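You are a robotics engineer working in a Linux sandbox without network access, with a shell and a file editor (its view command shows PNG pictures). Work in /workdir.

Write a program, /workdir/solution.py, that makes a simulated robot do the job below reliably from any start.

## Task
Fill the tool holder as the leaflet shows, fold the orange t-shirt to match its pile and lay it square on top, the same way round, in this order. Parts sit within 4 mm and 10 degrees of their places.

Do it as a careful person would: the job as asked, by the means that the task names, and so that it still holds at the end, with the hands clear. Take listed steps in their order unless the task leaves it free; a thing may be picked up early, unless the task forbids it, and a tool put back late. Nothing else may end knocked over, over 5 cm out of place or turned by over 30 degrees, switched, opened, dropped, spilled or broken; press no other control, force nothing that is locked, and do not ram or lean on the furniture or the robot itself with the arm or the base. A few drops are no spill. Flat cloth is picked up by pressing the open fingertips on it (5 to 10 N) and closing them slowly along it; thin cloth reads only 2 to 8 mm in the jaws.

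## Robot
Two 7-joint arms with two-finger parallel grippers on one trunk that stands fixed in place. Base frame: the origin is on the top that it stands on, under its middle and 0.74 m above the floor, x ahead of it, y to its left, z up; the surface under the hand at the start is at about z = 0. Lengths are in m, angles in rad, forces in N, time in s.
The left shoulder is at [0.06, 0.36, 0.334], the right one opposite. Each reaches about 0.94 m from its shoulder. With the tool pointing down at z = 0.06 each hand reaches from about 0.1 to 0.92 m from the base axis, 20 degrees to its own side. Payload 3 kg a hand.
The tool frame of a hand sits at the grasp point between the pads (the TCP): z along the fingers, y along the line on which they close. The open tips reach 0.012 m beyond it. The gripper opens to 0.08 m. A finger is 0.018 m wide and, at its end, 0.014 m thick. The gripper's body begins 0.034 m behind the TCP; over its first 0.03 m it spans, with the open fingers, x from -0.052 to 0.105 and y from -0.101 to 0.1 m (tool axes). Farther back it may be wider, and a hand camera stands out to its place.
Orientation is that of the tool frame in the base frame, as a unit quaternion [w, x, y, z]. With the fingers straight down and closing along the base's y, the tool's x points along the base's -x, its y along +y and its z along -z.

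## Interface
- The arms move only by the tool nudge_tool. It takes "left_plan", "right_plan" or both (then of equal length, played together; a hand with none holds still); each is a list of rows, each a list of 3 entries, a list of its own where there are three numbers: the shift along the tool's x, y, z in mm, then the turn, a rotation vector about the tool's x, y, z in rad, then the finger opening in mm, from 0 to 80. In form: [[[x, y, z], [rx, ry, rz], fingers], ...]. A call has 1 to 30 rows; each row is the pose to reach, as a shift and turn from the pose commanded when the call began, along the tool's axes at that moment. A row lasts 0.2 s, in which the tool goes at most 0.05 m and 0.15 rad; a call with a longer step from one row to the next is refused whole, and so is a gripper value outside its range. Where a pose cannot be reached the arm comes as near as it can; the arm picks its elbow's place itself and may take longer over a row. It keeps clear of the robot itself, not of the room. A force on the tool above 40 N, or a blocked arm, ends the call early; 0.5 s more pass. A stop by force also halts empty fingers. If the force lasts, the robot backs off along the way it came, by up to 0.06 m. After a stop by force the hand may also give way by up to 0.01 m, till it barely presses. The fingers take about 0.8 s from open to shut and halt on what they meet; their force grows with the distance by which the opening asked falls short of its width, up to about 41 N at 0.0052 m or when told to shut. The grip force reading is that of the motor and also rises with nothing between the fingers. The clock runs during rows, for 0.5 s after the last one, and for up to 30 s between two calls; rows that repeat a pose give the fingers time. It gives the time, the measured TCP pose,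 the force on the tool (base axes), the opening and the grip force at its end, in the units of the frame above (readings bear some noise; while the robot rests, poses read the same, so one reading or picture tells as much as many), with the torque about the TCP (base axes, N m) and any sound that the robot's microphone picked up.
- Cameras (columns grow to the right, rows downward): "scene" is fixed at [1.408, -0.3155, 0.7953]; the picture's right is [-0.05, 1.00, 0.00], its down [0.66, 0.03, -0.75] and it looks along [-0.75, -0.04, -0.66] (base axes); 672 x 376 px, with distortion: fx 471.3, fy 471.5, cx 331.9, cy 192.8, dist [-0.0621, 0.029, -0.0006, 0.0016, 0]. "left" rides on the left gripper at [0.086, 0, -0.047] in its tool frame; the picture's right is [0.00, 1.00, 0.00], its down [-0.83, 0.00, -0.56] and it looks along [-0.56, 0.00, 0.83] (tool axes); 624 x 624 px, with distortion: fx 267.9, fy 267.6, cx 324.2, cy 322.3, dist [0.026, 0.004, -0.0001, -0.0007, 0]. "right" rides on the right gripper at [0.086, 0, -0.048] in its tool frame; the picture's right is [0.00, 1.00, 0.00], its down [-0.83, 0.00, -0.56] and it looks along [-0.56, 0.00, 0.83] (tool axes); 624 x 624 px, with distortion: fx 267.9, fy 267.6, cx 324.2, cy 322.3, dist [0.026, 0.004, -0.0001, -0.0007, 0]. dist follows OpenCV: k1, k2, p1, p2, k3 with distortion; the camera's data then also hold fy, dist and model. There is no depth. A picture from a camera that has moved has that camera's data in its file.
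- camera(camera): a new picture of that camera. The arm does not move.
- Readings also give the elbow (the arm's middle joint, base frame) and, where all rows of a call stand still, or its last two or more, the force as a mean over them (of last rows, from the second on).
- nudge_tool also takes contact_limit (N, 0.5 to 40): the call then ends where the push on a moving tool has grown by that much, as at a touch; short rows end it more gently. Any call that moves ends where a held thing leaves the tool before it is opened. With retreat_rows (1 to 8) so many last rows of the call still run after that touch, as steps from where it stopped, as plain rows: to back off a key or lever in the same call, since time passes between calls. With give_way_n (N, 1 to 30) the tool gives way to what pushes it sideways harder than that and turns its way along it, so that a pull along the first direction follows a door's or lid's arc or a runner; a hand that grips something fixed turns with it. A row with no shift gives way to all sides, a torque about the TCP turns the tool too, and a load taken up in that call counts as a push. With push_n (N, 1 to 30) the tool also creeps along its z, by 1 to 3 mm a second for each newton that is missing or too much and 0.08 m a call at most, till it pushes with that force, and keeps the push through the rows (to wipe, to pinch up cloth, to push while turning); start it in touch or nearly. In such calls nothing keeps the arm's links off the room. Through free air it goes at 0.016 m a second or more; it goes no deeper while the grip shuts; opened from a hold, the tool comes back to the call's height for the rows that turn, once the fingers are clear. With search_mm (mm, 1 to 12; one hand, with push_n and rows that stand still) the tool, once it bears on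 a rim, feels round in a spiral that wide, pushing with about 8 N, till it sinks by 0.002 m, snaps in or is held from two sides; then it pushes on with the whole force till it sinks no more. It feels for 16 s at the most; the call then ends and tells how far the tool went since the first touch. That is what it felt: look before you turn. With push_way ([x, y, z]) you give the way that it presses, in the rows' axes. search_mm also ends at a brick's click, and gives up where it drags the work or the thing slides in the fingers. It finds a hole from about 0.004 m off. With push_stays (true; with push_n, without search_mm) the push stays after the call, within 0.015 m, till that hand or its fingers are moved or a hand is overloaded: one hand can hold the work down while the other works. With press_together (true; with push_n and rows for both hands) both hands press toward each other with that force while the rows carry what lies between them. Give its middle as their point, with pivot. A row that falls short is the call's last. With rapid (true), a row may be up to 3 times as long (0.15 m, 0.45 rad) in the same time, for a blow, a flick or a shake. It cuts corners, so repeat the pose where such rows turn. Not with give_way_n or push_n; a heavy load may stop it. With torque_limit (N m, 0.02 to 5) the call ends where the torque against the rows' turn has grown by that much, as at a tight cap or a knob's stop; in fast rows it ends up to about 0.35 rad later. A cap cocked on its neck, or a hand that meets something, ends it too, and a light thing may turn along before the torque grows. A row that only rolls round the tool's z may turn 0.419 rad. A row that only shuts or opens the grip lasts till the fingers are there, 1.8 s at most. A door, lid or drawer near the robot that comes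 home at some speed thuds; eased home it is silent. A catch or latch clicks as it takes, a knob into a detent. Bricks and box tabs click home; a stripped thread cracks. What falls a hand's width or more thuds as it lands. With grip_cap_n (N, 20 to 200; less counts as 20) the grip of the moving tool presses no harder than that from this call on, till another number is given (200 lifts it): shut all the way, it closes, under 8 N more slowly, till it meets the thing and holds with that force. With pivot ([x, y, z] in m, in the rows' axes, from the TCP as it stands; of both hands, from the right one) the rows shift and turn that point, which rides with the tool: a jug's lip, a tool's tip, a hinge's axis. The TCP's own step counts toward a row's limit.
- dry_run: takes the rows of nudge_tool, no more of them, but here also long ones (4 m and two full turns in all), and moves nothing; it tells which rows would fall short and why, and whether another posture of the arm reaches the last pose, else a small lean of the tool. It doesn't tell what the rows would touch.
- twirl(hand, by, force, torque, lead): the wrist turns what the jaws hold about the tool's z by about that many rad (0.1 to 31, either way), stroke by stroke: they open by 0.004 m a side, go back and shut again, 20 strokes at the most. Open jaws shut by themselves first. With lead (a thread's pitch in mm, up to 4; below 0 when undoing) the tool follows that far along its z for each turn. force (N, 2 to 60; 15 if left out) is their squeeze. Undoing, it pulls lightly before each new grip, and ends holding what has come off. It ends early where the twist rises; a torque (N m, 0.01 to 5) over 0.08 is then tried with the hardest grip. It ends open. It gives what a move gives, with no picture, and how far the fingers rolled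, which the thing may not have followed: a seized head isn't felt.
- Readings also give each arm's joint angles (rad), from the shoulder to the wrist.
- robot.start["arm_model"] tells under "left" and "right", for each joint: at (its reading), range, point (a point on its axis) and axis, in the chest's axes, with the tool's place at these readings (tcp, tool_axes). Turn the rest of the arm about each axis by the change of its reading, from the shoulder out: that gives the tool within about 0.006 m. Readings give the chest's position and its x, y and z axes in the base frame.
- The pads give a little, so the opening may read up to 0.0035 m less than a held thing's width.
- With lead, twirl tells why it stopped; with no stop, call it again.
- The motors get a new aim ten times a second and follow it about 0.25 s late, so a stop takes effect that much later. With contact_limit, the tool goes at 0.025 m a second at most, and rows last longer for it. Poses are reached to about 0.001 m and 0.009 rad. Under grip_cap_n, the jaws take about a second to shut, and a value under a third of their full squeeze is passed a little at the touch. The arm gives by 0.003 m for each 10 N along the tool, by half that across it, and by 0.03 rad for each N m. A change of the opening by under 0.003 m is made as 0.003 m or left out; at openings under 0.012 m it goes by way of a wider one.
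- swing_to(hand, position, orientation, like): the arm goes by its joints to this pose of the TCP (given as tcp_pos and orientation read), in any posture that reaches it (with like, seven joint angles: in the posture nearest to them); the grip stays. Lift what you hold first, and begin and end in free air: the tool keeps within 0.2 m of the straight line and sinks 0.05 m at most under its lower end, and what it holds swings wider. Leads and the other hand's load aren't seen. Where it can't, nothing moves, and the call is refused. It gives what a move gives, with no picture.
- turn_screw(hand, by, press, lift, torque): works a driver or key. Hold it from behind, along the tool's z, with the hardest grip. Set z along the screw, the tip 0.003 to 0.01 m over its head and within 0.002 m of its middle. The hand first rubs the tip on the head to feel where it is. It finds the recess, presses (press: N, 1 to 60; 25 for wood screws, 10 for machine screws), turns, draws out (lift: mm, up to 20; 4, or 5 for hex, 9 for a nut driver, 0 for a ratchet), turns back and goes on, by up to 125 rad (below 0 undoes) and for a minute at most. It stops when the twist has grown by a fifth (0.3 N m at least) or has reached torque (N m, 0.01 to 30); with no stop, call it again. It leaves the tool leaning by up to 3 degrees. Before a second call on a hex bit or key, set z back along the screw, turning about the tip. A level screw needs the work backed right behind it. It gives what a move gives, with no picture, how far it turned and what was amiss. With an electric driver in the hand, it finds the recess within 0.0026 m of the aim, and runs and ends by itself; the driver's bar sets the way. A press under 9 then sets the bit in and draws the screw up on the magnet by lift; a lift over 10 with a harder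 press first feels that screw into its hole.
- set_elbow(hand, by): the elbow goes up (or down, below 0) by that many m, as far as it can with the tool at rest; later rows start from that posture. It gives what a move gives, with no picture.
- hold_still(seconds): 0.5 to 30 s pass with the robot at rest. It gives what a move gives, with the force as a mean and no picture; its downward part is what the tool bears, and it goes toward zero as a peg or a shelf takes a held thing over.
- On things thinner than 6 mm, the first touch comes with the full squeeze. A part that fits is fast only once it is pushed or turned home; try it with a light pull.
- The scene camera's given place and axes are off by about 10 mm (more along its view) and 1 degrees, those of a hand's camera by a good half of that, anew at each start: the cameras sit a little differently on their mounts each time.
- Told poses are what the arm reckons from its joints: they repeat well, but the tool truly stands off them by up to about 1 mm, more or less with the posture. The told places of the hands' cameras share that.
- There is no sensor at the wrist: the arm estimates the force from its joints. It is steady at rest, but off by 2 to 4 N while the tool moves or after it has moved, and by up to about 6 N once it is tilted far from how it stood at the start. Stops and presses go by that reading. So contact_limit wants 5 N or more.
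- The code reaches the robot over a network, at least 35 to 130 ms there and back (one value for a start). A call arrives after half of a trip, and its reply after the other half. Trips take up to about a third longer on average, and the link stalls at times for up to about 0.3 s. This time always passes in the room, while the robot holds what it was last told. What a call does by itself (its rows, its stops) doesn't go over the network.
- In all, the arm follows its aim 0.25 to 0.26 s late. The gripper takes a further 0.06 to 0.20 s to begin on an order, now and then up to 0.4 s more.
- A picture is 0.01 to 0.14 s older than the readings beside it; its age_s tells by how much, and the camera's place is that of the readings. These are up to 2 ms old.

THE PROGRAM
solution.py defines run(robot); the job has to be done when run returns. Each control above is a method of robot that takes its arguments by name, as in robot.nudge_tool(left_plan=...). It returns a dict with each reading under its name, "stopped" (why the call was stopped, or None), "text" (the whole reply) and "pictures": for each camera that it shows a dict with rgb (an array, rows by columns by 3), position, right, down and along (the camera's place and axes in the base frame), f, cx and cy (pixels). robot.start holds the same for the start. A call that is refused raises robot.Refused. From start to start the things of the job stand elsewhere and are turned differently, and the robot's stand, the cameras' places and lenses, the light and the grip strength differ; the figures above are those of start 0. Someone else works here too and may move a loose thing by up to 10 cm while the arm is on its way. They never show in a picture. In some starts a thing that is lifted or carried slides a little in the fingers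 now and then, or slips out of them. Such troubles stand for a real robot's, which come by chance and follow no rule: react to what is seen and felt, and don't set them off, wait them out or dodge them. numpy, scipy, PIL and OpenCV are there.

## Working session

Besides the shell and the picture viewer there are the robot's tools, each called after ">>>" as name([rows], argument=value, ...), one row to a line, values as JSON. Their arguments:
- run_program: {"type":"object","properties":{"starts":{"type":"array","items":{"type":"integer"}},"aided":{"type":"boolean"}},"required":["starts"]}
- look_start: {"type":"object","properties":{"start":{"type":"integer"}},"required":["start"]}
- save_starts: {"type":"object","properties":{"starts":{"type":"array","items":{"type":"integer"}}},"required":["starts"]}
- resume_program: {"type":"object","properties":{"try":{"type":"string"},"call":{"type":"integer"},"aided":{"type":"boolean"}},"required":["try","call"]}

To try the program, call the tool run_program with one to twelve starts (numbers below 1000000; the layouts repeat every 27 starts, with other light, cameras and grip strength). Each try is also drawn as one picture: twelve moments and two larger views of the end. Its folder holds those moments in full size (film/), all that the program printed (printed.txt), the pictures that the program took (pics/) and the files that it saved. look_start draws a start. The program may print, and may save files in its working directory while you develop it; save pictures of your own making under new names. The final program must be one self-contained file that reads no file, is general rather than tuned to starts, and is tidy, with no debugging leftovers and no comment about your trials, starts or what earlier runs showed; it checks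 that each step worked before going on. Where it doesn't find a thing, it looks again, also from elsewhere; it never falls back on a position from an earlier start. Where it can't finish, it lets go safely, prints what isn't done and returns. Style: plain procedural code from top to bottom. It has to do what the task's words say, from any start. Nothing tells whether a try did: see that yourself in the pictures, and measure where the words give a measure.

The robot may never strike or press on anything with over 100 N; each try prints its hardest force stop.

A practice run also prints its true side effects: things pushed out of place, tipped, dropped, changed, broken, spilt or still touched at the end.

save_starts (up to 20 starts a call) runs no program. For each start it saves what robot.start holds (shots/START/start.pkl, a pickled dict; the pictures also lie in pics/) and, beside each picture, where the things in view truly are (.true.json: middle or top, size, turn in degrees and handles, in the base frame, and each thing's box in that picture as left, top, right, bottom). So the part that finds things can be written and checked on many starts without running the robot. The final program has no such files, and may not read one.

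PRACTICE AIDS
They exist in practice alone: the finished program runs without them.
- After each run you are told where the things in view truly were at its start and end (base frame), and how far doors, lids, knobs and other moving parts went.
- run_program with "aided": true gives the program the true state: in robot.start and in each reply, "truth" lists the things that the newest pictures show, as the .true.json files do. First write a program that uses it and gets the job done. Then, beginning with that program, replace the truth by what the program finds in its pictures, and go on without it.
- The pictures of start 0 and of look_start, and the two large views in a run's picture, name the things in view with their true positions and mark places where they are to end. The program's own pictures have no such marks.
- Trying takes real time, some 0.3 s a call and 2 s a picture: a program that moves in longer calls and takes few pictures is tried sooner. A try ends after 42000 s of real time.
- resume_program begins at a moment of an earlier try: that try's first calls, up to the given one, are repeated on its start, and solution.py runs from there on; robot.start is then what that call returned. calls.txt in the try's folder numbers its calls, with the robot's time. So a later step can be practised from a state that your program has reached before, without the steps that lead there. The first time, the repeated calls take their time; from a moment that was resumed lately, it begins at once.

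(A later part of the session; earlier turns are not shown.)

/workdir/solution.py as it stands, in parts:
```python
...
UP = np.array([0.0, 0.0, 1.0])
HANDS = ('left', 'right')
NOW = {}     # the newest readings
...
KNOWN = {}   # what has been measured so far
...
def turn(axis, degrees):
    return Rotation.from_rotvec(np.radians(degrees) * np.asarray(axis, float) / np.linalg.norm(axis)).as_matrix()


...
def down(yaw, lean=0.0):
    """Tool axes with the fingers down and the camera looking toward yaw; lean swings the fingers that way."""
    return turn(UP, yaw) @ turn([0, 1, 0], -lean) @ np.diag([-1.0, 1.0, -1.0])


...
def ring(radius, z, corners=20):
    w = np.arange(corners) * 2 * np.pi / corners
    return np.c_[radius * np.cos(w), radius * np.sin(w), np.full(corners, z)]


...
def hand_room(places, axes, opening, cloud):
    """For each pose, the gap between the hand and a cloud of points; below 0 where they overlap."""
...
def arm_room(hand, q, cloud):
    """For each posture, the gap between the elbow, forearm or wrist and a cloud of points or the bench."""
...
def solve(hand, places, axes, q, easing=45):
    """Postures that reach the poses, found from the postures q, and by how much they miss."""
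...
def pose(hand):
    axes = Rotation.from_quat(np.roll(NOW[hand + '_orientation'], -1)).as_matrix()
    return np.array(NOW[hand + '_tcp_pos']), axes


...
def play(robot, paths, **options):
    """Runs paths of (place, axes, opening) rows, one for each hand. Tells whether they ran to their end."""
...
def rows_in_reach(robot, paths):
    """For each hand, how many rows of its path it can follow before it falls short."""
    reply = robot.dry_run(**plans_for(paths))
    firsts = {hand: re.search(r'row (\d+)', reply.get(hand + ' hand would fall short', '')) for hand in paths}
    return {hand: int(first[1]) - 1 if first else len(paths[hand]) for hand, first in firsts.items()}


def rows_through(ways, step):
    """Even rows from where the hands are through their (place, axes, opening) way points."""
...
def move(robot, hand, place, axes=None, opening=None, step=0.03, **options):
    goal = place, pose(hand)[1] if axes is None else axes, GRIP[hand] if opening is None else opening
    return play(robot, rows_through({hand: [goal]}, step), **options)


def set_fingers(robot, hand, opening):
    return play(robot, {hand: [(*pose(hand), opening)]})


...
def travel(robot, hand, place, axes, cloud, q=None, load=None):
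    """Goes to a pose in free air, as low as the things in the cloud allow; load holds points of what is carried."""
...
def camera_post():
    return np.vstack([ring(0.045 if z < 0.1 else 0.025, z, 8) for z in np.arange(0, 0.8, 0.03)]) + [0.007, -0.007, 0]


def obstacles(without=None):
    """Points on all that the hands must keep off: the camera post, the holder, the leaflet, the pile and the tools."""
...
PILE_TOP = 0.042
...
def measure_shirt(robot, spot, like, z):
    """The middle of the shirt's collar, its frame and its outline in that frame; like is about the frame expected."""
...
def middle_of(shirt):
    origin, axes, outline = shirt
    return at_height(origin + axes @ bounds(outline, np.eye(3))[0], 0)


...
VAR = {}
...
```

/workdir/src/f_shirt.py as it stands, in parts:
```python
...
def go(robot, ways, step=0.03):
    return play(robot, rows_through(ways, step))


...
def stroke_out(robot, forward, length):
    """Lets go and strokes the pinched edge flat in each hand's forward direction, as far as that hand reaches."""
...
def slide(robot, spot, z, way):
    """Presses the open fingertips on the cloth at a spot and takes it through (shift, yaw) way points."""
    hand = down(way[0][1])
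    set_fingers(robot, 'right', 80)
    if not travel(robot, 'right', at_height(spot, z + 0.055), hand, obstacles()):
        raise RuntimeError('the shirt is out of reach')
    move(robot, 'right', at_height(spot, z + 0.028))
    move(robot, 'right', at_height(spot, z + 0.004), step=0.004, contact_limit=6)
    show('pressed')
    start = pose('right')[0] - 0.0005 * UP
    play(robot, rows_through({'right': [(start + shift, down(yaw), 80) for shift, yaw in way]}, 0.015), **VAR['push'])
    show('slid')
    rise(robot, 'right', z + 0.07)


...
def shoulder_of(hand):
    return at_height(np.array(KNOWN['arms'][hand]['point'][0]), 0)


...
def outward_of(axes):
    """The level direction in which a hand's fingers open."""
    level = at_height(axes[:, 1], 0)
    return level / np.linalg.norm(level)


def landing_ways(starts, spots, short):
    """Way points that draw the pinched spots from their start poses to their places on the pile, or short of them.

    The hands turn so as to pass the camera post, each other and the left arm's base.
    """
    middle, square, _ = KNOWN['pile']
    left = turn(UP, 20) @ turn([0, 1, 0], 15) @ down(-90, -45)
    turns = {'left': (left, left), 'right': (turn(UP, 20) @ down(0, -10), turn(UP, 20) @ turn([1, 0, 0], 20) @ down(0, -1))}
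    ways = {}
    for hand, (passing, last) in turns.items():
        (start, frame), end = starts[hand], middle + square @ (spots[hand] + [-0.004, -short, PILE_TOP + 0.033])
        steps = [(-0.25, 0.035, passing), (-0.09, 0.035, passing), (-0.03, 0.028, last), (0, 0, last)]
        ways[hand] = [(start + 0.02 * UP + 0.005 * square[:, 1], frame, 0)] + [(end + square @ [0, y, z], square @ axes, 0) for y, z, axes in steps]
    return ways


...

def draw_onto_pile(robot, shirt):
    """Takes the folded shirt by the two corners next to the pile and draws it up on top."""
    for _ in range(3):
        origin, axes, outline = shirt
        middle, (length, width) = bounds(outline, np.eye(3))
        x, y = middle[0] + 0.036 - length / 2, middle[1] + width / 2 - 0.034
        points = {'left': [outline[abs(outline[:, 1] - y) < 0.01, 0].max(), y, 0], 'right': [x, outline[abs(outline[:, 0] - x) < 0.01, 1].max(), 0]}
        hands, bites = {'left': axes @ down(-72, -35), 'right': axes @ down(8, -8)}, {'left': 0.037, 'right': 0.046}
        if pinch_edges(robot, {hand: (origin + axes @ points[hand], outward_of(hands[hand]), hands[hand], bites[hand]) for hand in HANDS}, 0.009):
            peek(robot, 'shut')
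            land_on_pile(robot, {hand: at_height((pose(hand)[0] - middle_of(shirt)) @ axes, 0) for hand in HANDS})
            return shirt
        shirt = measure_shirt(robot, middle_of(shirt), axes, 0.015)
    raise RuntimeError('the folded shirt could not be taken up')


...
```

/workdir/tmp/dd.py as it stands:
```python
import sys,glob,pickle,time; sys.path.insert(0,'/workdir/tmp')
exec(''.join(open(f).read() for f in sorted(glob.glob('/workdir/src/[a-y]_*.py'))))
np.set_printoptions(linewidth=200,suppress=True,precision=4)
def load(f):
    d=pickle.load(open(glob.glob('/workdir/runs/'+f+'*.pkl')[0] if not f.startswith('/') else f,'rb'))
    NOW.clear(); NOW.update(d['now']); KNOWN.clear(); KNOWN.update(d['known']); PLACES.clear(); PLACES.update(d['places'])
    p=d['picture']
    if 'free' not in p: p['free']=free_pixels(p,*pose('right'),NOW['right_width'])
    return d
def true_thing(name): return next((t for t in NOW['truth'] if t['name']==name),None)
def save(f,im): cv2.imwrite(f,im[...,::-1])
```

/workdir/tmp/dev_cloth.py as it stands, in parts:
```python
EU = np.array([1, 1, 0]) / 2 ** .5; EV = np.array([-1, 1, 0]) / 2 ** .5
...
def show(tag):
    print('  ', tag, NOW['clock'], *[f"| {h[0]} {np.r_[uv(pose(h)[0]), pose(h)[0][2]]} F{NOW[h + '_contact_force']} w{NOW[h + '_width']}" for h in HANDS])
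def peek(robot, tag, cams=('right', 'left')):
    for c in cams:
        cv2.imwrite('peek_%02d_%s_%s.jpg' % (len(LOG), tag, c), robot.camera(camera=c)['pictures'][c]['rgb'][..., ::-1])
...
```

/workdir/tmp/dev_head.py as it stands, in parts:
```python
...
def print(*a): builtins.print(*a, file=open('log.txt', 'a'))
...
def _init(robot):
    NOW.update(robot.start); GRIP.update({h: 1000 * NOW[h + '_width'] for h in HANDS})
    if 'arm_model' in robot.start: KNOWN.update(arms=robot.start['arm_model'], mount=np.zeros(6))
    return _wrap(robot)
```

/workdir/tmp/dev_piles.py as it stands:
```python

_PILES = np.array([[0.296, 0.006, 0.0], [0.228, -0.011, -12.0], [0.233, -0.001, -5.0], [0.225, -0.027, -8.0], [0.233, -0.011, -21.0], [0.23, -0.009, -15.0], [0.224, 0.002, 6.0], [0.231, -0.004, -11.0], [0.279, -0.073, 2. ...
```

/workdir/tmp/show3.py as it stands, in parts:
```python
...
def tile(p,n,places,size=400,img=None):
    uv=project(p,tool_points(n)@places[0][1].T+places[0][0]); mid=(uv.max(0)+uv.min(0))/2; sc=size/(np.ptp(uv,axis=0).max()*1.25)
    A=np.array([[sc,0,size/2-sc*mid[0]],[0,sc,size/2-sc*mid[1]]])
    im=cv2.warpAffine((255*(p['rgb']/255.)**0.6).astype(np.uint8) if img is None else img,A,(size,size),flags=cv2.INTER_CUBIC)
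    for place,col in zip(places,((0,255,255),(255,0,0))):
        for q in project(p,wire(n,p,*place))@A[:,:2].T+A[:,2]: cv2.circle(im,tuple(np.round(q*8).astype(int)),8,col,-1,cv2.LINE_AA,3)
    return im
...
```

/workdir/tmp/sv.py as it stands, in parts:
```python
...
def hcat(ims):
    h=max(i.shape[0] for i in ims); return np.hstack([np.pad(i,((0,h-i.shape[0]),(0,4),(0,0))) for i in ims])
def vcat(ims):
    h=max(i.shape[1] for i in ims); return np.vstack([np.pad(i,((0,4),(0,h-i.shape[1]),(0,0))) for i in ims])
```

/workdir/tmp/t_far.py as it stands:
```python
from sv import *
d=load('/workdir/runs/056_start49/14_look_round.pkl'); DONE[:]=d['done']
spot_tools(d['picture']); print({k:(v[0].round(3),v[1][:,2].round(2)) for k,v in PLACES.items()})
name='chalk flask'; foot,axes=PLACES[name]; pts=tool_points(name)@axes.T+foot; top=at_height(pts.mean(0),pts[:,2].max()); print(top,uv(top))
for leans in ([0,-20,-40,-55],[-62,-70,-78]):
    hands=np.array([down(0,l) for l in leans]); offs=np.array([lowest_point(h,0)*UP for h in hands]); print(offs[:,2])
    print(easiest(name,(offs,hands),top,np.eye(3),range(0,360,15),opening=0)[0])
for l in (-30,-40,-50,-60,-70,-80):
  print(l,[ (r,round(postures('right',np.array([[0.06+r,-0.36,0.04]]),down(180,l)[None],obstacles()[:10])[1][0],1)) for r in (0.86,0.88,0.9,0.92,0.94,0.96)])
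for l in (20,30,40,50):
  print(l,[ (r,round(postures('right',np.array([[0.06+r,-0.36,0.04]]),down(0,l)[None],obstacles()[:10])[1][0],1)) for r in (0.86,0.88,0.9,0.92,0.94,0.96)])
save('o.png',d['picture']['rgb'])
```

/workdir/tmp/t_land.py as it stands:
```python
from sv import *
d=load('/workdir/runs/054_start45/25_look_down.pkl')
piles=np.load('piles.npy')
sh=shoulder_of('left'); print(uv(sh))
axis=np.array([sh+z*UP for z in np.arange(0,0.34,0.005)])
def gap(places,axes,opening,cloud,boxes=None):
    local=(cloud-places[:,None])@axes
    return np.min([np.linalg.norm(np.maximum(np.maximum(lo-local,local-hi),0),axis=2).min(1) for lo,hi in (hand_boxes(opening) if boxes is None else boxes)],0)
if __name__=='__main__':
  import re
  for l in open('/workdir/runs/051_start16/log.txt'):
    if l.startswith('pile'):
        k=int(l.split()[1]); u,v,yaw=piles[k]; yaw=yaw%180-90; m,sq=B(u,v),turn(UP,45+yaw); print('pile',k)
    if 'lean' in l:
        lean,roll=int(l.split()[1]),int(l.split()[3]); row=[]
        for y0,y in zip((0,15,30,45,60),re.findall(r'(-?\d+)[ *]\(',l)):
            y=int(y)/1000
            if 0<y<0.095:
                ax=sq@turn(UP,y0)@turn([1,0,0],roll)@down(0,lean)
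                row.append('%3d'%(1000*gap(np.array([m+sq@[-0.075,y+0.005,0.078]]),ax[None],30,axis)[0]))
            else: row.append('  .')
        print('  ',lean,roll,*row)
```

```bash
cd /workdir; python3 - <<'E'
s=open('src/f_shirt.py').read()
a=s.index('def landing_ways('); b=s.index('def draw_onto_pile(')
new='''def right_landing(place):
    """The right hand's axes, turned as little as may be, for stroking at a place clear of the post and the left arm's base."""
    square, post = KNOWN['pile'][1], camera_post()
    base = shoulder_of('left') + np.vstack([ring(0.098, z, 60) for z in np.arange(0.08, 0.33, 0.01)])
    turns = np.array(list(product((8, 16, 24, 30), (5, 12, 20), (-8, 0, 8, 16))))
    hands = np.array([square @ turn(UP, yaw) @ turn([1, 0, 0], roll) @ down(0, lean) for yaw, roll, lean in turns])
    ends = np.array([place + 0.038 * outward_of(hand) for hand in hands])
    q = solve('right', ends, hands, np.tile(NOW['right_joint angles'], (len(hands), 1)), 20)[0]
    rooms = [hand_room(ends, hands, 25, base), hand_room(ends, hands, 25, post) - 0.015, arm_room('right', q, post) - 0.015]
    k = np.argmin(abs(turns - [8, 0, -4]) @ [1, 0.5, 0.4] - [1500, 3000, 1500] @ np.minimum(rooms, 0))
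    print('   right landing', turns[k], np.array(rooms)[:, k], q[k])
    return hands[k]


def landing_ways(starts, spots, short):
    """Way points that draw the pinched spots from their start poses to their places on the pile, or short of them.

    The hands turn so as to pass the camera post, each other and the left arm's base.
    """
    middle, square, _ = KNOWN['pile']
    ends = {hand: middle + square @ (spots[hand] + [0, -short, PILE_TOP + 0.033]) for hand in HANDS}
    left = square @ turn(UP, 20) @ turn([0, 1, 0], 15) @ down(-90, -45)
    turns = {'left': (left, left), 'right': (square @ turn(UP, 14) @ turn([1, 0, 0], 10) @ down(0, -10), right_landing(ends['right']))}
    ways = {}
    for hand, (passing, last) in turns.items():
        start, frame = starts[hand]
        steps = [(-0.25, 0.035, passing), (-0.09, 0.035, passing), (-0.03, 0.028, last), (0, 0, last)]
        ways[hand] = [(start + 0.02 * UP + 0.005 * square[:, 1], frame, 0)] + [(ends[hand] + square @ [0, y, z], axes, 0) for y, z, axes in steps]
    return ways


def land_on_pile(robot, spots, width):
    """Draws the pinched shirt over the pile as far as there is room, and lets go with one hand after the other."""
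    middle, square, _ = KNOWN['pile']
    least = max(0.111 + width / 2 - (shoulder_of('left') - middle) @ square[:, 1], 0)
    for short in least + np.arange(0, 0.025, 0.005):
        ways = landing_ways({hand: pose(hand) for hand in HANDS}, spots, short)
        if all(count == len(ways[hand]) for hand, count in rows_in_reach(robot, ways).items()):
            break
    print('   landing', least, short)
    go(robot, ways, 0.02)
    show('on'); peek(robot, 'on'); print('   q', NOW['right_joint angles'])
    stroke_out(robot, {'left': square[:, 0]}, 0.04)
    move(robot, 'left', pose('left')[0] + square @ [0.1, -0.15, 0.05])
    stroke_out(robot, {'right': outward_of(pose('right')[1])}, 0.04)
    show('stroked')
    move(robot, 'right', pose('right')[0] + square @ [0.06, -0.1, 0.05])
    show('out')


'''
s=s[:a]+new+s[b:]
s=s.replace("for hand in HANDS})\n            return shirt\n        shirt = measure_shirt(robot, middle_of(shirt), axes, 0.015)","for hand in HANDS}, width)\n            return shirt\n        shirt = measure_shirt(robot, middle_of(shirt), axes, 0.015)")
s=s.replace("0.015), **VAR['push'])","0.015), push_n=7)")
open('src/f_shirt.py','w').write(s)
E
grep -n "land_on_pile" src/f_shirt.py
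cat > tmp/dev_post.py <<'E'

def run(robot):
    robot = _init(robot)
    move(robot, 'right', np.array([0.6, -0.3, 0.3]))
    travel(robot, 'left', np.array([0.45, 0.42, 0.4]), down(225, 40), obstacles())
    set_fingers(robot, 'right', 0)
    for k in (18, 5, 11, 6, 9):
        u, v, yaw = _PILES[k]; m, sq = u * EU + v * EV, turn(UP, 45 + yaw); KNOWN['pile'] = m, sq, None
        p = m + sq @ [-0.078, 0.059 - 0.33, 0.08]
        ok = travel(robot, 'right', p, sq @ down(8, -8), camera_post())
        print('pile', k, ok, NOW['right_joint angles'])
        ways = landing_ways({h: pose(h) for h in HANDS}, {'left': np.array([0.082, 0.062, 0]), 'right': np.array([-0.078, 0.059, 0])}, 0.003)
        for w in ways['right'][1:]:
            ok = play(robot, rows_through({'right': [w]}, 0.02), contact_limit=12)
            print('    ', ok, NOW['right_joint angles'], NOW['right_contact_force'], arm_room('right', np.array([NOW['right_joint angles']]), camera_post()))
            if not ok: break
        if ok:
            ok = move(robot, 'right', w[0] + 0.035 * outward_of(w[1]), contact_limit=12)
            print('   s', ok, NOW['right_joint angles'], NOW['right_contact_force'], arm_room('right', np.array([NOW['right_joint angles']]), camera_post()))
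        peek(robot, 'k%d' % k, ('left', 'scene'))
        move(robot, 'right', pose('right')[0] + sq @ [0.1, -0.2, 0.05], sq @ down(8, -8))
E
cat src/[a-y]_*.py tmp/dev_head.py > solution.py; sed -n '1,/^def _last_state/p' tmp/dev_cloth.py | head -n -1 >> solution.py; cat tmp/dev_piles.py tmp/dev_post.py >> solution.py
```

```text
228:def land_on_pile(robot, spots, width):
257:            land_on_pile(robot, {hand: at_height((pose(hand)[0] - middle_of(shirt)) @ axes, 0) for hand in HANDS}, width)
```

>>> run_program(starts=[8], aided=true)

```text
start 8: the program ran to its end; ended at 128 s after 55 calls; force stops 0; side effects: none; picture: runs/059_start8/film.png
truly, at the start (base frame, m): chalk reel middle [0.884, -0.314, 0.016], turned 128.0 degrees; pocket tape middle [0.82, -0.381, 0.015], turned 156.0 degrees; plumb bob middle [0.759, -0.321, 0.013], turned 127.0 degrees; white crayon middle [0.678, -0.322, 0.009], turned 124.0 degrees; black crayon middle [0.698, -0.199, 0.009], turned 127.0 degrees; chalk flask middle [0.898, -0.471, 0.051], turned 151.0 degrees; orange t-shirt middle [0.418, -0.19, 0.002], its own corners (two of the hem, then the upper outer ends) [[0.473, 0.122, 0.002], [0.73, -0.136, 0.003], [0.522, -0.474, 0.003], [0.134, -0.086, 0.003]], the middle of its top edge [0.259, -0.349, 0.002], 100% lying open; tool holder leaflet middle [0.661, -0.74, 0.133], turned 140.0 degrees
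truly, at the end (base frame, m): chalk reel middle [0.884, -0.314, 0.016], turned 128.0 degrees; pocket tape middle [0.82, -0.381, 0.015], turned 156.0 degrees; plumb bob middle [0.759, -0.321, 0.013], turned 127.0 degrees; white crayon middle [0.678, -0.322, 0.009], turned 124.0 degrees; black crayon middle [0.698, -0.199, 0.009], turned 127.0 degrees; chalk flask middle [0.898, -0.471, 0.051], turned 151.0 degrees; orange t-shirt middle [0.418, -0.19, 0.002], its own corners (two of the hem, then the upper outer ends) [[0.473, 0.122, 0.002], [0.73, -0.136, 0.003], [0.522, -0.474, 0.003], [0.134, -0.086, 0.003]], the middle of its top edge [0.259, -0.349, 0.002], 100% lying open; folded orange t-shirt middle [0.249, 0.146, 0.031], turned 137.0 degrees; folded orange t-shirt middle [0.254, 0.144, 0.01], turned 135.0 degrees
```

```bash
cd /workdir; cp tmp/fallback_056.py solution.py; cat runs/059_start8/log.txt; cd tmp; python3 - <<'E'
from sv import *
a=[cv2.imread(f)[...,::-1] for f in sorted(glob.glob('/workdir/runs/059_start8/peek*left.jpg'))]
a=[cv2.resize(i[::-1,::-1][90:],(520,445)) for i in a]
b=[cv2.resize(cv2.imread(f)[:220,372:,::-1],(520,381)) for f in sorted(glob.glob('/workdir/runs/059_start8/peek*scene.jpg'))]
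save('o.png',vcat([hcat(a[:3]),hcat(a[3:]+b[:1])]))
E
```

```text
pile 18 True [0.815, -0.059, 0.267, 2.985, 0.246, 0.349, 0.269]
   right landing [16  5  0] [-0.005  0.06   0.022] [ 1.374  0.493  0.217  2.17  -0.108  0.425  0.944]
     True [0.935, -0.079, 0.29, 2.852, 0.581, 0.499, -0.009] [-0.5, 0.2, -1.4] [0.108]
     True [1.154, 0.204, 0.29, 2.492, 0.414, 0.496, 0.37] [0.8, 1.1, -1.5] [0.054]
     True [1.386, 0.309, 0.145, 2.374, 0.03, 0.403, 0.787] [0.1, 1.0, 1.2] [0.019]
     True [1.419, 0.428, 0.133, 2.278, 0.002, 0.374, 0.82] [-0.4, 0.7, -1.1] [0.024]
   text 31.8 ['right hand out of reach, approached as far as the arm can: row 1 (row 1: the arm would meet the other arm; short by 0.01 m and 0.0 rad)']
   s False [1.429, 0.438, 0.133, 2.258, -0.002, 0.38, 0.834] [1.7, 0.7, -0.7] [0.026]
pile 5 True [0.93, -0.028, 0.014, 2.941, 0.117, 0.365, 0.176]
   right landing [8 5 0] [-0.003  0.05   0.011] [1.464 0.447 0.113 2.241 0.014 0.388 0.889]
     True [1.042, -0.061, 0.079, 2.829, 0.454, 0.522, -0.08] [-0.8, 0.4, -1.5] [0.136]
     True [1.18, 0.178, 0.218, 2.515, 0.412, 0.532, 0.25] [-1.0, -1.2, 0.6] [0.066]
     True [1.398, 0.265, 0.108, 2.44, 0.091, 0.374, 0.754] [-1.0, 0.4, -0.2] [0.019]
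     True [1.433, 0.391, 0.101, 2.346, 0.066, 0.342, 0.801] [-0.5, 0.4, -1.7] [0.017]
   text 54.8 ['right hand out of reach, approached as far as the arm can: row 2 (row 2: the arm would meet the other arm; short by 0.003 m and 0.0 rad)']
   s True [1.491, 0.438, 0.086, 2.257, 0.035, 0.382, 0.869] [-0.1, 1.0, -0.7] [0.023]
pile 11 True [0.99, 0.031, -0.01, 2.854, 0.106, 0.393, 0.209]
   right landing [24  5  8] [0.001 0.037 0.006] [ 1.559  0.477  0.023  2.222 -0.087  0.28   0.724]
     True [1.042, 0.01, 0.087, 2.735, 0.438, 0.543, -0.04] [-0.4, 0.5, -0.3] [0.138]
     True [1.257, 0.239, 0.134, 2.419, 0.41, 0.565, 0.25] [2.0, 1.4, -0.4] [0.084]
     True [1.522, 0.316, -0.017, 2.398, 0.002, 0.267, 0.565] [0.0, -1.1, -0.1] [0.018]
     True [1.541, 0.436, -0.005, 2.302, 0.002, 0.236, 0.593] [-0.3, 0.2, -1.1] [0.019]
   text 77.9 ["right hand out of reach, approached as far as the arm can: row 2 (row 2: the arm would meet the robot's body; short by 0.004 m and 0.0 rad)"]
   s True [1.592, 0.469, -0.014, 2.238, -0.01, 0.267, 0.648] [-0.3, -0.4, -0.3] [0.021]
pile 6 True [0.993, 0.15, -0.14, 2.67, -0.007, 0.461, -0.164]
   right landing [ 8  5 -8] [0.022 0.016 0.007] [1.438 0.398 0.159 2.285 0.167 0.542 0.404]
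     True [1.011, 0.082, -0.007, 2.618, 0.246, 0.653, -0.36] [0.6, 1.2, -1.5] [0.186]
     True [1.18, 0.185, 0.175, 2.485, 0.298, 0.628, -0.052] [-1.4, -0.2, 0.6] [0.082]
     True [1.307, 0.255, 0.176, 2.409, 0.175, 0.585, 0.295] [0.0, 0.1, -0.1] [0.039]
     True [1.351, 0.363, 0.182, 2.347, 0.145, 0.524, 0.361] [0.3, -0.4, -0.8] [0.026]
   s True [1.398, 0.396, 0.192, 2.293, 0.129, 0.536, 0.431] [-0.7, 0.0, -0.9] [0.02]
pile 9 True [0.853, 0.218, -0.068, 2.555, -0.075, 0.494, -0.332]
   right landing [ 8 20 -8] [ 0.067 -0.001  0.02 ] [ 1.182  0.344  0.353  2.42   0.573  0.489 -0.214]
     True [0.862, 0.138, 0.072, 2.531, 0.136, 0.703, -0.487] [-0.2, 0.2, -0.7] [0.219]
     True [1.038, 0.166, 0.255, 2.508, 0.209, 0.66, -0.19] [-1.5, 1.5, -0.3] [0.098]
     True [1.016, 0.223, 0.372, 2.487, 0.541, 0.592, -0.3] [0.3, 0.4, 1.0] [0.082]
     True [1.101, 0.323, 0.351, 2.447, 0.565, 0.513, -0.283] [-1.0, 0.2, -0.9] [0.059]
   s True [1.15, 0.346, 0.377, 2.424, 0.564, 0.489, -0.213] [-2.1, 1.3, -0.4] [0.037]
```

View /workdir/tmp/o.png

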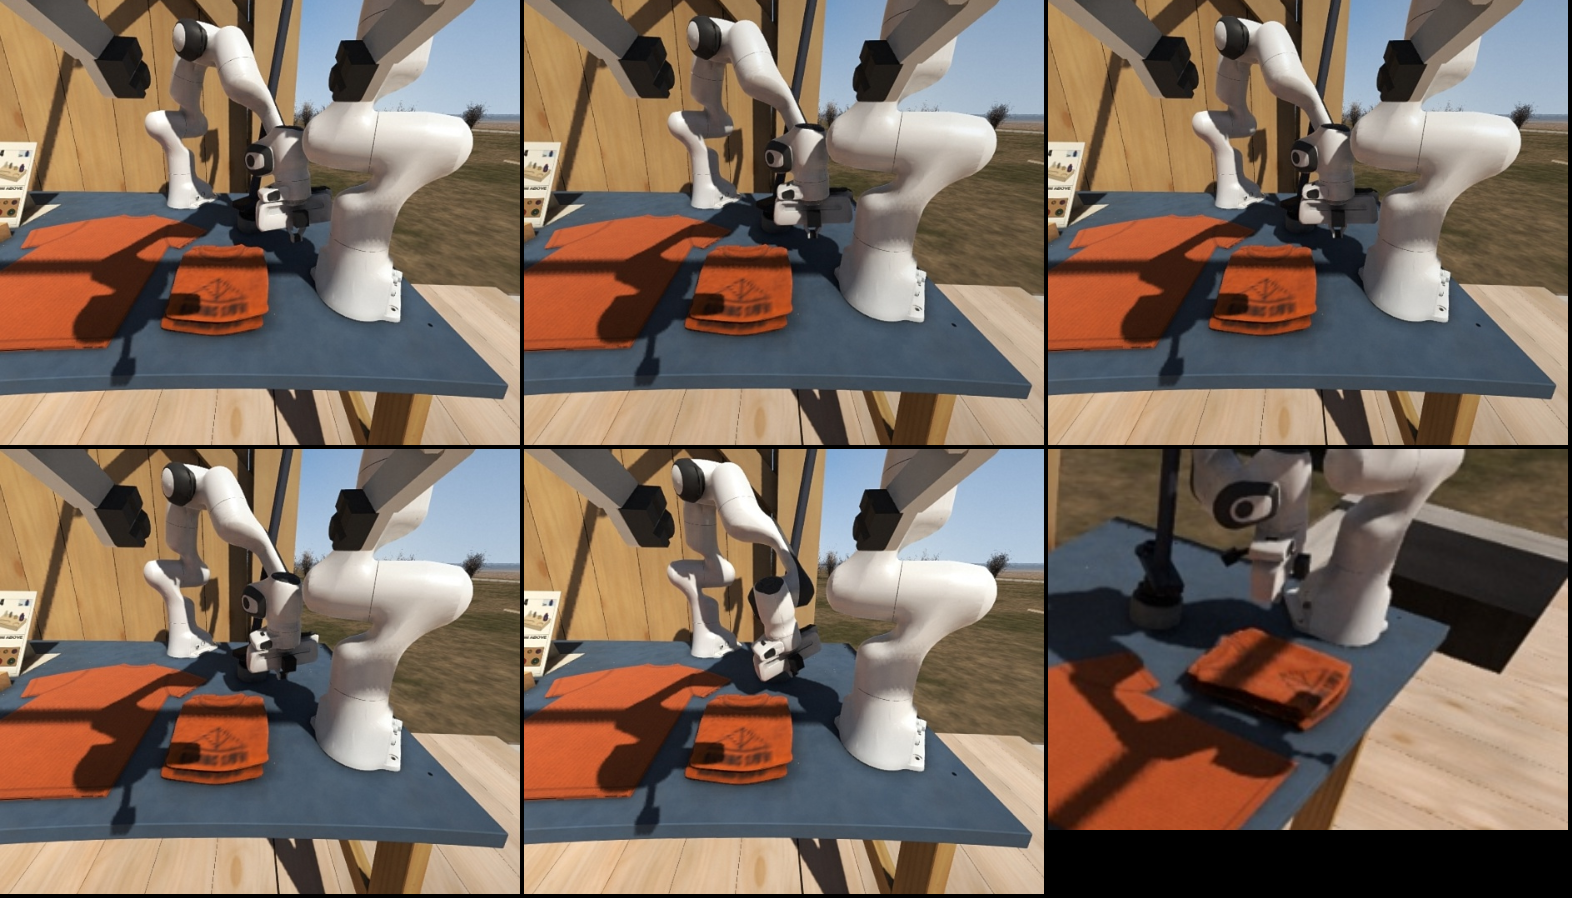

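```bash
cd /workdir; grep -h "stroke {'right'" runs/056*/log.txt; cd tmp; python3 - <<'E'
from t_land import *
S=np.array(KNOWN['arms']['left']['point'][1])+NOW['chest position']; print(S, KNOWN['arms']['left']['point'][0])
for q in ([1.429,0.438,0.133,2.258,-0.002,0.38,0.834],[1.491,0.438,0.086,2.257,0.035,0.382,0.869],[1.592,0.469,-0.014,2.238,-0.01,0.267,0.648],[1.398,0.396,0.192,2.293,0.129,0.536,0.431]):
    print(arm_room('right',np.array([q]),S[None]))
E
```

```text
   stroke {'right': 0.010000000000000007}
   stroke {'right': 0.04}
   stroke {'right': 0.04}
   stroke {'right': 0.04}
   stroke {'right': 0.016000000000000007}
   stroke {'right': 0.04}
   stroke {'right': 0.04}
   stroke {'right': 0.04}
   stroke {'right': 0.010000000000000007}
[0.297  0.2121]
[0.0599 0.3601 0.3339] [0.06, 0.36, 0.0]
[0.1252]
[0.1251]
[0.123]
[0.1339]
```

```bash
cd /workdir; for r in 054_start36 054_start31 056_start27 056_start65; do echo == $r; grep -B3 -A4 "stop .* nudge_tool {}" runs/$r/log.txt | cut -c1-420; done; echo; grep -h pinched runs/05[46]*/log.txt | awk '{print}' | cut -c1-200 | head -70
```

```text
== 054_start36
   22 look_down None 408.9 None
shirt [ 0.004 -0.367] -0.25 [-0.    -0.103] [0.481 0.104]
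STATE d 408.9
   stop 425.4 nudge_tool {} stopped in row 10 (right hand): the force on the tool passed its limit at 4 [ 0.341 -0.294  0.017]
   pinched 425.4 | l [ 0.035 -0.286  0.017] F[1.1, -0.9, 1.8] w0.0207 | r [ 0.033 -0.449  0.017] F[-0.1, -0.3, 3.8] w0.0215
   pinched 434.1 | l [ 0.048 -0.285  0.018] F[0.6, -4.3, 5.5] w0.003 | r [ 0.048 -0.45   0.017] F[-3.4, -2.8, 13.4] w0.0063
   over 439.1 | l [ 0.466 -0.283  0.036] F[1.8, -3.0, -0.7] w0.0026 | r [ 0.467 -0.454  0.034] F[-2.6, -0.8, 2.0] w0.0037
   stroke {'left': 0.03, 'right': 0.03}
--
   landing 0 [20.  5. -5.]
   on 497.3 | l [0.273 0.054 0.076] F[4.5, 3.0, -0.1] w0.0078 | r [0.136 0.023 0.073] F[-3.6, -6.9, 0.9] w0.0078
   stroke {'left': 0.04, 'right': 0.04}
   stop 501.4 nudge_tool {} stopped in row 10 (right hand): the force on the tool passed its limit at 4 [0.075 0.115 0.124]
   out 503.4 | l [ 0.349 -0.114  0.177] F[1.3, 0.5, -1.1] w0.0795 | r [ 0.177 -0.147  0.174] F[0.0, -0.9, -0.1] w0.0795
STATE g 503.4
   26 look_down None 512.5 None
   on pile 0.91 [0.006 0.006 0.   ] 2 [0.241 0.208] 0.01
== 054_start31
   landing 0 [30.  5. -5.]
   on 513.5 | l [0.321 0.021 0.074] F[15.5, 8.9, -0.4] w0.0101 | r [0.186 0.078 0.072] F[-18.8, -8.8, -2.4] w0.0083
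   stroke {'left': 0.04, 'right': 0.016}
   stop 522.5 nudge_tool {} stopped in row 10 (right hand): the force on the tool passed its limit at 4 [0.089 0.174 0.129]
   out 524.5 | l [ 0.28  -0.162  0.184] F[-3.0, -0.7, -1.8] w0.0799 | r [ 0.125 -0.108  0.177] F[-1.9, 1.6, -1.1] w0.0799
STATE g 524.5
   26 look_down None 534.6 None
   on pile 0.75 [-0.     0.008  0.   ] 0 [0.238 0.215] 0.017
== 056_start27
VAR 0 {'bow': 0.95, 'push': {'push_n': 7}}
   19 look_down None 309.8 None
shirt [-0.077 -0.43 ] 7.105427357601002e-15 [-0.   -0.28] [0.498 0.279]
   stop 322.3 nudge_tool {} stopped in row 13 (left hand): the force on the tool passed its limit at 40 N (the readings are from after the stop); the commanded pose is now the measured one [ 0.152 -0.076  0.016]
   pinched 322.3 | l [ 0.404 -0.262  0.014] F[1.0, 1.8, 2.1] w0.0173 | r [ 0.054 -0.161  0.016] F[2.0, -1.9, -0.7] w0.0198
   pinched 330.0 | l [ 0.403 -0.276  0.014] F[-1.0, 2.5, 6.3] w0.0045 | r [ 0.055 -0.175  0.016] F[-0.8, -0.8, 4.3] w0.0035
   over 333.4 | l [ 0.402 -0.378  0.022] F[-0.1, 0.9, 0.3] w0.0045 | r [ 0.053 -0.46   0.021] F[-0.1, -2.8, -1.5] w0.0035
   stroke {'left': 0.045, 'right': 0.045}
== 056_start65
   22 look_down None 367.9 None
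shirt [-0.076 -0.371] 0.25 [-0.001 -0.277] [0.499 0.108]
STATE b 367.9
   stop 380.8 nudge_tool {} stopped in row 12 (right hand): the force on the tool passed its limit at 40 N (the readings are from after the stop); the commanded pose is now the measured one [ 0.493 -0.411  0.016]
   pinched 380.8 | l [ 0.405 -0.537  0.014] F[-2.1, 0.8, 2.6] w0.0218 | r [ 0.058 -0.639  0.016] F[-0.4, -1.1, 1.3] w0.028
   pinched 388.4 | l [ 0.405 -0.522  0.014] F[0.6, -1.3, 4.6] w0.0028 | r [ 0.058 -0.624  0.016] F[1.2, -2.0, 5.7] w0.002
   over 391.8 | l [ 0.404 -0.421  0.022] F[-1.6, -0.2, -0.1] w0.0028 | r [ 0.057 -0.34   0.032] F[-0.4, -0.9, 1.5] w0.002
   stroke {'left': 0.045, 'right': 0.045}

   pinched 351.9 | l [ 0.405 -0.277  0.014] F[-1.2, 2.3, 2.8] w0.004 | r [ 0.053 -0.176  0.016] F[-1.0, 2.5, 6.7] w0.0025
   pinched 387.4 | l [ 0.405 -0.526  0.014] F[-0.2, -1.8, 2.9] w0.0029 | r [ 0.056 -0.619  0.016] F[0.9, -0.7, 4.9] w0.0025
   pinched 437.7 | l [ 0.049 -0.284  0.017] F[-2.8, -1.7, 6.0] w0.004 | r [ 0.049 -0.457  0.018] F[-3.0, 1.4, 3.6] w0.0054
   pinched 506.7 | l [ 0.194 -0.28   0.023] F[-0.2, -0.9, 1.6] w0.0101 | r [ 0.065 -0.236  0.021] F[-3.5, 2.4, 4.1] w0.0086
   pinched 350.6 | l [ 0.408 -0.281  0.014] F[-1.1, -0.9, 6.4] w0.003 | r [ 0.059 -0.177  0.016] F[-2.7, 0.3, 5.8] w0.0019
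   pinched 380.9 | l [ 0.407 -0.52   0.014] F[1.7, -1.8, 2.9] w0.0026 | r [ 0.057 -0.617  0.016] F[-0.7, -2.5, 4.0] w0.0022
   pinched 425.4 | l [ 0.035 -0.286  0.017] F[1.1, -0.9, 1.8] w0.0207 | r [ 0.033 -0.449  0.017] F[-0.1, -0.3, 3.8] w0.0215
   pinched 434.1 | l [ 0.048 -0.285  0.018] F[0.6, -4.3, 5.5] w0.003 | r [ 0.048 -0.45   0.017] F[-3.4, -2.8, 13.4] w0.0063
   pinched 491.9 | l [ 0.351 -0.268  0.022] F[1.9, 1.1, 4.3] w0.0078 | r [ 0.212 -0.296  0.02 ] F[-1.8, 0.4, 5.2] w0.0085
   pinched 395.2 | l [ 0.407 -0.277  0.014] F[-0.8, -0.2, 6.6] w0.0037 | r [ 0.057 -0.176  0.016] F[-4.4, 1.3, 15.9] w0.0019
   pinched 424.0 | l [ 0.407 -0.538  0.017] F[0.4, -1.7, 1.3] w0.0366 | r [ 0.054 -0.637  0.019] F[-0.1, 1.3, -0.7] w0.037
   pinched 431.5 | l [ 0.407 -0.521  0.015] F[4.0, -1.7, 4.3] w0.0033 | r [ 0.054 -0.62   0.016] F[1.9, -2.2, 7.6] w0.0037
   pinched 481.6 | l [ 0.05  -0.284  0.018] F[-0.1, -2.6, 5.6] w0.0048 | r [ 0.045 -0.453  0.017] F[-1.4, -1.2, 7.1] w0.0063
   pinched 557.3 | l [ 0.249 -0.277  0.023] F[2.3, -3.2, 6.0] w0.0074 | r [ 0.12  -0.233  0.02 ] F[-2.6, 0.6, 5.0] w0.0085
   pinched 343.4 | l [ 0.405 -0.275  0.014] F[-2.6, 1.0, 4.4] w0.0033 | r [ 0.053 -0.173  0.015] F[-1.2, 1.5, 3.5] w0.0022
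   pinched 373.0 | l [ 0.4   -0.534  0.014] F[-0.3, -3.4, 3.6] w0.0031 | r [ 0.047 -0.623  0.015] F[1.1, -0.8, 4.3] w0.0024
   pinched 417.2 | l [ 0.05  -0.285  0.018] F[0.6, -3.2, 5.3] w0.004 | r [ 0.046 -0.457  0.017] F[-0.3, 0.1, 8.5] w0.0046
   pinched 499.7 | l [ 0.197 -0.28   0.023] F[-1.3, -3.1, 1.6] w0.0095 | r [ 0.078 -0.211  0.02 ] F[0.8, 2.9, 6.3] w0.0079
   pinched 322.3 | l [ 0.404 -0.262  0.014] F[1.0, 1.8, 2.1] w0.0173 | r [ 0.054 -0.161  0.016] F[2.0, -1.9, -0.7] w0.0198
   pinched 330.0 | l [ 0.403 -0.276  0.014] F[-1.0, 2.5, 6.3] w0.0045 | r [ 0.055 -0.175  0.016] F[-0.8, -0.8, 4.3] w0.0035
   pinched 363.9 | l [ 0.408 -0.517  0.014] F[1.9, -1.5, 3.2] w0.0051 | r [ 0.058 -0.617  0.016] F[0.9, -5.3, 3.1] w0.0029
   pinched 409.5 | l [ 0.051 -0.284  0.017] F[-0.2, -0.5, 4.7] w0.0026 | r [ 0.05  -0.454  0.017] F[-3.1, -1.2, 14.4] w0.0038
   pinched 467.1 | l [ 0.366 -0.256  0.022] F[-0.2, 1.3, 0.6] w0.008 | r [ 0.203 -0.27   0.021] F[-0.3, 0.3, 2.7] w0.0086
   pinched 352.1 | l [ 0.404 -0.277  0.015] F[0.5, 0.9, 6.0] w0.0043 | r [ 0.054 -0.176  0.016] F[-0.4, 3.5, 5.7] w0.0025
   pinched 386.1 | l [ 0.408 -0.517  0.015] F[2.4, 0.2, 4.6] w0.0037 | r [ 0.056 -0.619  0.015] F[1.8, -1.6, 3.2] w0.0022
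   pinched 430.4 | l [ 0.044 -0.289  0.018] F[1.1, -0.7, 4.8] w0.004 | r [ 0.049 -0.453  0.017] F[-3.4, -1.0, 8.9] w0.004
   pinched 489.8 | l [ 0.241 -0.287  0.022] F[2.1, 2.7, 2.7] w0.0075 | r [ 0.078 -0.254  0.021] F[-3.6, 0.4, 4.9] w0.0063
   pinched 348.8 | l [ 0.404 -0.272  0.014] F[-3.8, 2.0, 5.2] w0.0032 | r [ 0.053 -0.174  0.015] F[-0.8, 0.9, 3.9] w0.002
   pinched 383.9 | l [ 0.406 -0.525  0.014] F[-0.5, 0.3, 1.4] w0.0044 | r [ 0.054 -0.623  0.015] F[1.2, 0.4, 2.4] w0.0024
   pinched 430.9 | l [ 0.05  -0.294  0.017] F[-0.9, -1.1, 3.6] w0.0024 | r [ 0.05  -0.459  0.017] F[-2.0, 0.1, 8.7] w0.006
   pinched 496.3 | l [ 0.23  -0.283  0.022] F[0.7, 0.4, 1.8] w0.0084 | r [ 0.077 -0.248  0.021] F[-0.5, 0.0, 2.4] w0.0076
   pinched 450.6 | l [ 0.457 -0.276  0.014] F[-3.4, 1.6, 4.5] w0.0051 | r [ 0.103 -0.174  0.016] F[-0.3, 1.8, 3.9] w0.0025
   pinched 480.9 | l [ 0.458 -0.509  0.014] F[-0.1, -2.7, 3.6] w0.0045 | r [ 0.109 -0.611  0.016] F[2.9, -0.4, 3.2] w0.0025
   pinched 525.7 | l [ 0.048 -0.28   0.017] F[-2.2, -1.8, 3.7] w0.0025 | r [ 0.052 -0.449  0.017] F[-0.5, -4.1, 6.5] w0.0065
   pinched 583.0 | l [ 0.341 -0.255  0.022] F[-2.2, 1.3, 1.3] w0.0073 | r [ 0.185 -0.281  0.021] F[-2.1, 1.7, 4.6] w0.0079
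   pinched 340.4 | l [ 0.407 -0.278  0.014] F[-3.5, 2.5, 6.3] w0.004 | r [ 0.053 -0.175  0.016] F[-2.6, 1.5, 4.5] w0.0029
   pinched 370.9 | l [ 0.408 -0.52   0.014] F[-0.2, -3.1, 2.0] w0.0061 | r [ 0.056 -0.619  0.016] F[-0.8, -0.2, 2.3] w0.0021
   pinched 420.7 | l [ 0.051 -0.285  0.018] F[-1.8, -2.0, 5.0] w0.0042 | r [ 0.051 -0.453  0.017] F[-4.1, 1.0, 7.4] w0.0065
   pinched 483.4 | l [ 0.324 -0.269  0.022] F[-0.6, 0.8, 3.1] w0.0076 | r [ 0.168 -0.263  0.021] F[-1.6, 2.3, 5.2] w0.0073
   pinched 341.5 | l [ 0.407 -0.28   0.014] F[-1.3, -0.7, 5.1] w0.0041 | r [ 0.057 -0.175  0.016] F[0.3, 1.4, 5.7] w0.0026
   pinched 376.4 | l [ 0.409 -0.517  0.014] F[0.1, -2.3, 3.5] w0.0052 | r [ 0.057 -0.618  0.016] F[3.0, -1.4, 3.4] w0.0033
   pinched 422.2 | l [ 0.05  -0.284  0.017] F[-0.8, -3.0, 4.1] w0.0044 | r [ 0.048 -0.449  0.017] F[-1.5, 0.4, 9.1] w0.0059
   pinched 485.1 | l [ 0.367 -0.257  0.022] F[0.6, 0.0, 2.4] w0.0081 | r [ 0.222 -0.314  0.021] F[-2.3, 1.7, 5.7] w0.0092
   pinched 329.2 | l [ 0.408 -0.279  0.015] F[-0.8, 2.9, 4.8] w0.0038 | r [ 0.058 -0.175  0.016] F[-1.2, -0.3, 4.1] w0.0022
   pinched 359.7 | l [ 0.405 -0.526  0.015] F[2.1, -1.3, 5.6] w0.0032 | r [ 0.052 -0.617  0.016] F[0.6, -2.1, 4.5] w0.0026
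   pinched 405.3 | l [ 0.049 -0.28   0.018] F[0.7, -0.2, 5.5] w0.0045 | r [ 0.045 -0.446  0.017] F[-3.7, -0.8, 6.7] w0.0042
   pinched 464.4 | l [ 0.226 -0.311  0.022] F[0.7, 1.2, 0.9] w0.0077 | r [ 0.083 -0.257  0.021] F[-2.2, 2.3, 5.4] w0.0074
   pinched 335.9 | l [ 0.406 -0.278  0.014] F[-1.6, 4.1, 2.6] w0.0043 | r [ 0.055 -0.175  0.016] F[-0.8, -0.2, 5.6] w0.0026
   pinched 370.6 | l [ 0.408 -0.521  0.015] F[0.6, 1.1, 0.4] w0.0035 | r [ 0.058 -0.624  0.016] F[0.5, -2.2, 4.3] w0.003
   pinched 414.6 | l [ 0.049 -0.288  0.018] F[-1.3, -0.3, 1.6] w0.0051 | r [ 0.047 -0.458  0.017] F[-0.7, -2.1, 4.9] w0.0042
   pinched 473.2 | l [ 0.375 -0.356  0.022] F[0.5, 1.4, 0.9] w0.0082 | r [ 0.218 -0.365  0.021] F[-0.9, 0.8, 3.9] w0.0083
   pinched 347.9 | l [ 0.402 -0.273  0.014] F[-1.6, 1.0, 3.1] w0.0044 | r [ 0.054 -0.177  0.015] F[-0.1, 0.8, 3.3] w0.0028
   pinched 380.8 | l [ 0.405 -0.537  0.014] F[-2.1, 0.8, 2.6] w0.0218 | r [ 0.058 -0.639  0.016] F[-0.4, -1.1, 1.3] w0.028
   pinched 388.4 | l [ 0.405 -0.522  0.014] F[0.6, -1.3, 4.6] w0.0028 | r [ 0.058 -0.624  0.016] F[1.2, -2.0, 5.7] w0.002
   pinched 433.7 | l [ 0.05  -0.29   0.017] F[-1.2, -1.2, 5.9] w0.005 | r [ 0.048 -0.458  0.017] F[-1.2, -2.3, 7.9] w0.006
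   pinched 492.6 | l [ 0.255 -0.27   0.022] F[1.0, 1.8, 1.5] w0.0078 | r [ 0.099 -0.232  0.021] F[-1.8, 0.8, 2.3] w0.0088
```

```bash
cd /workdir; grep -h -i -B2 -A3 "left the\|leaves\|slip\|thud" runs/0[3-5]*/log.txt | grep -i "stop\|text" | cut -c1-250 | head -40; echo; sed -n 1,200p runs/056_start49/log.txt | cut -c1-250 | tail -22; sed -n 1,200p runs/056_start33/log.txt | cut -c1-200 | head -50
```

```text
   stop 56.3 nudge_tool {} stopped in row 3 (right hand): the held thing left the tool; the commanded  [ 0.631 -0.294  0.047]
   stop 216.6 nudge_tool {} stopped in row 4 (right hand): the held thing left the tool; the commanded  [ 0.775 -0.312  0.14 ]
   stop 150.1 nudge_tool {} stopped in row 4 (right hand): the held thing left the tool; the commanded  [ 0.771 -0.296  0.137]
   stop 252.0 nudge_tool {} stopped in row 1 (right hand): the held thing left the tool; the commanded  [ 0.903 -0.342  0.08 ]
   stop 140.2 nudge_tool {} stopped in row 4 (right hand): the held thing left the tool; the commanded  [ 0.772 -0.308  0.151]
   stop 547.3 nudge_tool {} stopped in row 3 (right hand): the held thing left the tool; the commanded  [ 0.768 -0.318  0.095]
   text 547.3 ['heard: thud']
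   stop 133.8 nudge_tool {} stopped in row 4 (right hand): the held thing left the tool; the commanded  [ 0.801 -0.273  0.143]
   stop 229.4 nudge_tool {} stopped in row 4 (right hand): the held thing left the tool; the commanded  [ 0.879 -0.486  0.18 ]
   text 229.4 ['heard: thud']
   stop 55.0 swing_to {} stopped (right hand): the held thing left the tool; the commanded pose is now the measured one [ 0.779 -0.492  0.184]
   stop 221.9 nudge_tool {} stopped in row 4 (right hand): the held thing left the tool; the commanded pose is now the measured one [ 0.922 -0.422  0.181]
   text 221.9 ['heard: thud']

  lowered True 0.0954 [-0.7, -2.0, 2.4]
   8 look_round black crayon 110.5 None
  in seat black crayon 0.58
   9 pick_up plumb bob 118.0 None
  lowered False 0.0454 [-2.0, -2.1, -3.2]
  aside
   10 look_round plumb bob 140.9 None
   11 pick_up plumb bob 151.2 None
  put 0.83 z 0.018 heading 87
  lowered True 0.0867 [-0.7, 0.2, -0.6]
  straighten 0.15
  straighten 0.15
   12 look_round plumb bob 204.6 None
  in seat plumb bob 0.82
   13 pick_up chalk flask 211.3 None
  put 0.43 z 0.01 heading 87
   stop 221.9 nudge_tool {} stopped in row 4 (right hand): the held thing left the tool; the commanded pose is now the measured one [ 0.922 -0.422  0.181]
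   text 221.9 ['heard: thud']
  lowered False 0.1808 [-2.5, -0.9, -0.4]
   14 look_round chalk flask 230.1 None
  drag [-0.017 -0.042  0.   ]
Stopped: the chalk flask is out of reach. Not done: chalk flask, chalk reel, pocket tape, folding the shirt, laying it on the pile.
   0 find_holder None 6.3 None
   1 find_holder None 10.3 None
   2 find_holder None 14.5 None
   3 find_holder None 18.7 None
   4 look_round white crayon 25.9 None
   5 pick_up white crayon 41.8 None
  put 0.35 z 0.009 heading 87
   stop 55.0 swing_to {} stopped (right hand): the held thing left the tool; the commanded pose is now the measured one [ 0.779 -0.492  0.184]
  lowered False 0.1836 [-0.9, -1.1, 1.0]
   6 look_round white crayon 63.3 None
   7 look_round white crayon 72.4 None
   8 look_round white crayon 85.3 None
  lowered False 0.0929 [2.2, -0.6, -0.9]
  aside
   9 look_round white crayon 124.5 None
   10 pick_up white crayon 139.3 None
  put 0.7 z 0.018 heading 79
  lowered True 0.1009 [-2.9, 0.2, 1.9]
   11 look_round white crayon 167.3 None
  in seat white crayon 0.73
   12 pick_up black crayon 179.7 None
  put 0.34 z 0.009 heading 87
   stop 199.4 nudge_tool {'contact_limit': 6} stopped in row 11 (right hand): the force on the tool changed by as much as [ 0.743 -0.507  0.095]
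  lowered True 0.0951 [-0.1, -0.6, 4.1]
   13 look_round black crayon 207.2 None
  in seat black crayon 0.64
   14 pick_up plumb bob 217.2 None
  put 1.24 z 0.024 heading 87
  lowered True 0.0932 [-2.8, -2.5, -0.7]
  straighten 0.15
  straighten 0.15
   15 look_round plumb bob 270.1 None
  in seat plumb bob 0.81
   16 pick_up chalk flask 277.0 None
  put 0.42 z 0.01 heading 87
  lowered True 0.0694 [0.0, -1.5, 3.2]
   17 look_round chalk flask 302.6 None
  in seat chalk flask 0.68
   18 pick_up chalk reel 309.6 None
  lowered False 0.0586 [-0.7, 0.4, -1.6]
  aside
   19 look_round chalk reel 333.9 None
   20 pick_up chalk reel 340.0 None
  put 0.54 z 0.039 heading -52
  lowered True 0.0683 [0.1, -0.4, -0.8]
   stop 372.6 nudge_tool {'contact_limit': 5} stopped in row 12 (right hand): the force on the tool changed by as much as [ 0.818 -0.477  0.081]
  touch -0.2 [2.1, 1.0, 0.3]
   21 look_round chalk reel 379.3 None
  in seat chalk reel 0.79
   22 pick_up pocket tape 384.6 None
```

```bash
cd /workdir/tmp; python3 t_far.py 2>&1 | head -8
```

```text
{'chalk reel': (array([ 0.905, -0.289,  0.   ]), array([0., 0., 1.])), 'pocket tape': (array([ 0.849, -0.376,  0.   ]), array([0., 0., 1.])), 'white crayon': (array([ 0.774, -0.548,  0.008]), array([0., 0., 1.])), 'black crayon': (array([ 0.741, -0.515,  0.008]), array([0., 0., 1.])), 'plumb bob': (array([ 0.704, -0.477,  0.004]), array([0., 0., 1.])), 'chalk flask': (array([ 0.935, -0.406,  0.018]), array([0.61, 0.8 , 0.  ]))}
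[ 0.965  -0.3664  0.036 ] [ 0.4233 -0.9415]
[0.012  0.0144 0.015  0.0185]
[175.8542  78.6716  17.6413  10.3513]
[0.0262 0.0345 0.0421]
[8.7923 8.7236 4.5774]
-30 [(0.86, np.float64(0.0)), (0.88, np.float64(0.9)), (0.9, np.float64(36.7)), (0.92, np.float64(75.1)), (0.94, np.float64(113.7)), (0.96, np.float64(152.3))]
-40 [(0.86, np.float64(0.0)), (0.88, np.float64(0.0)), (0.9, np.float64(13.5)), (0.92, np.float64(52.7)), (0.94, np.float64(92.0)), (0.96, np.float64(131.3))]
```

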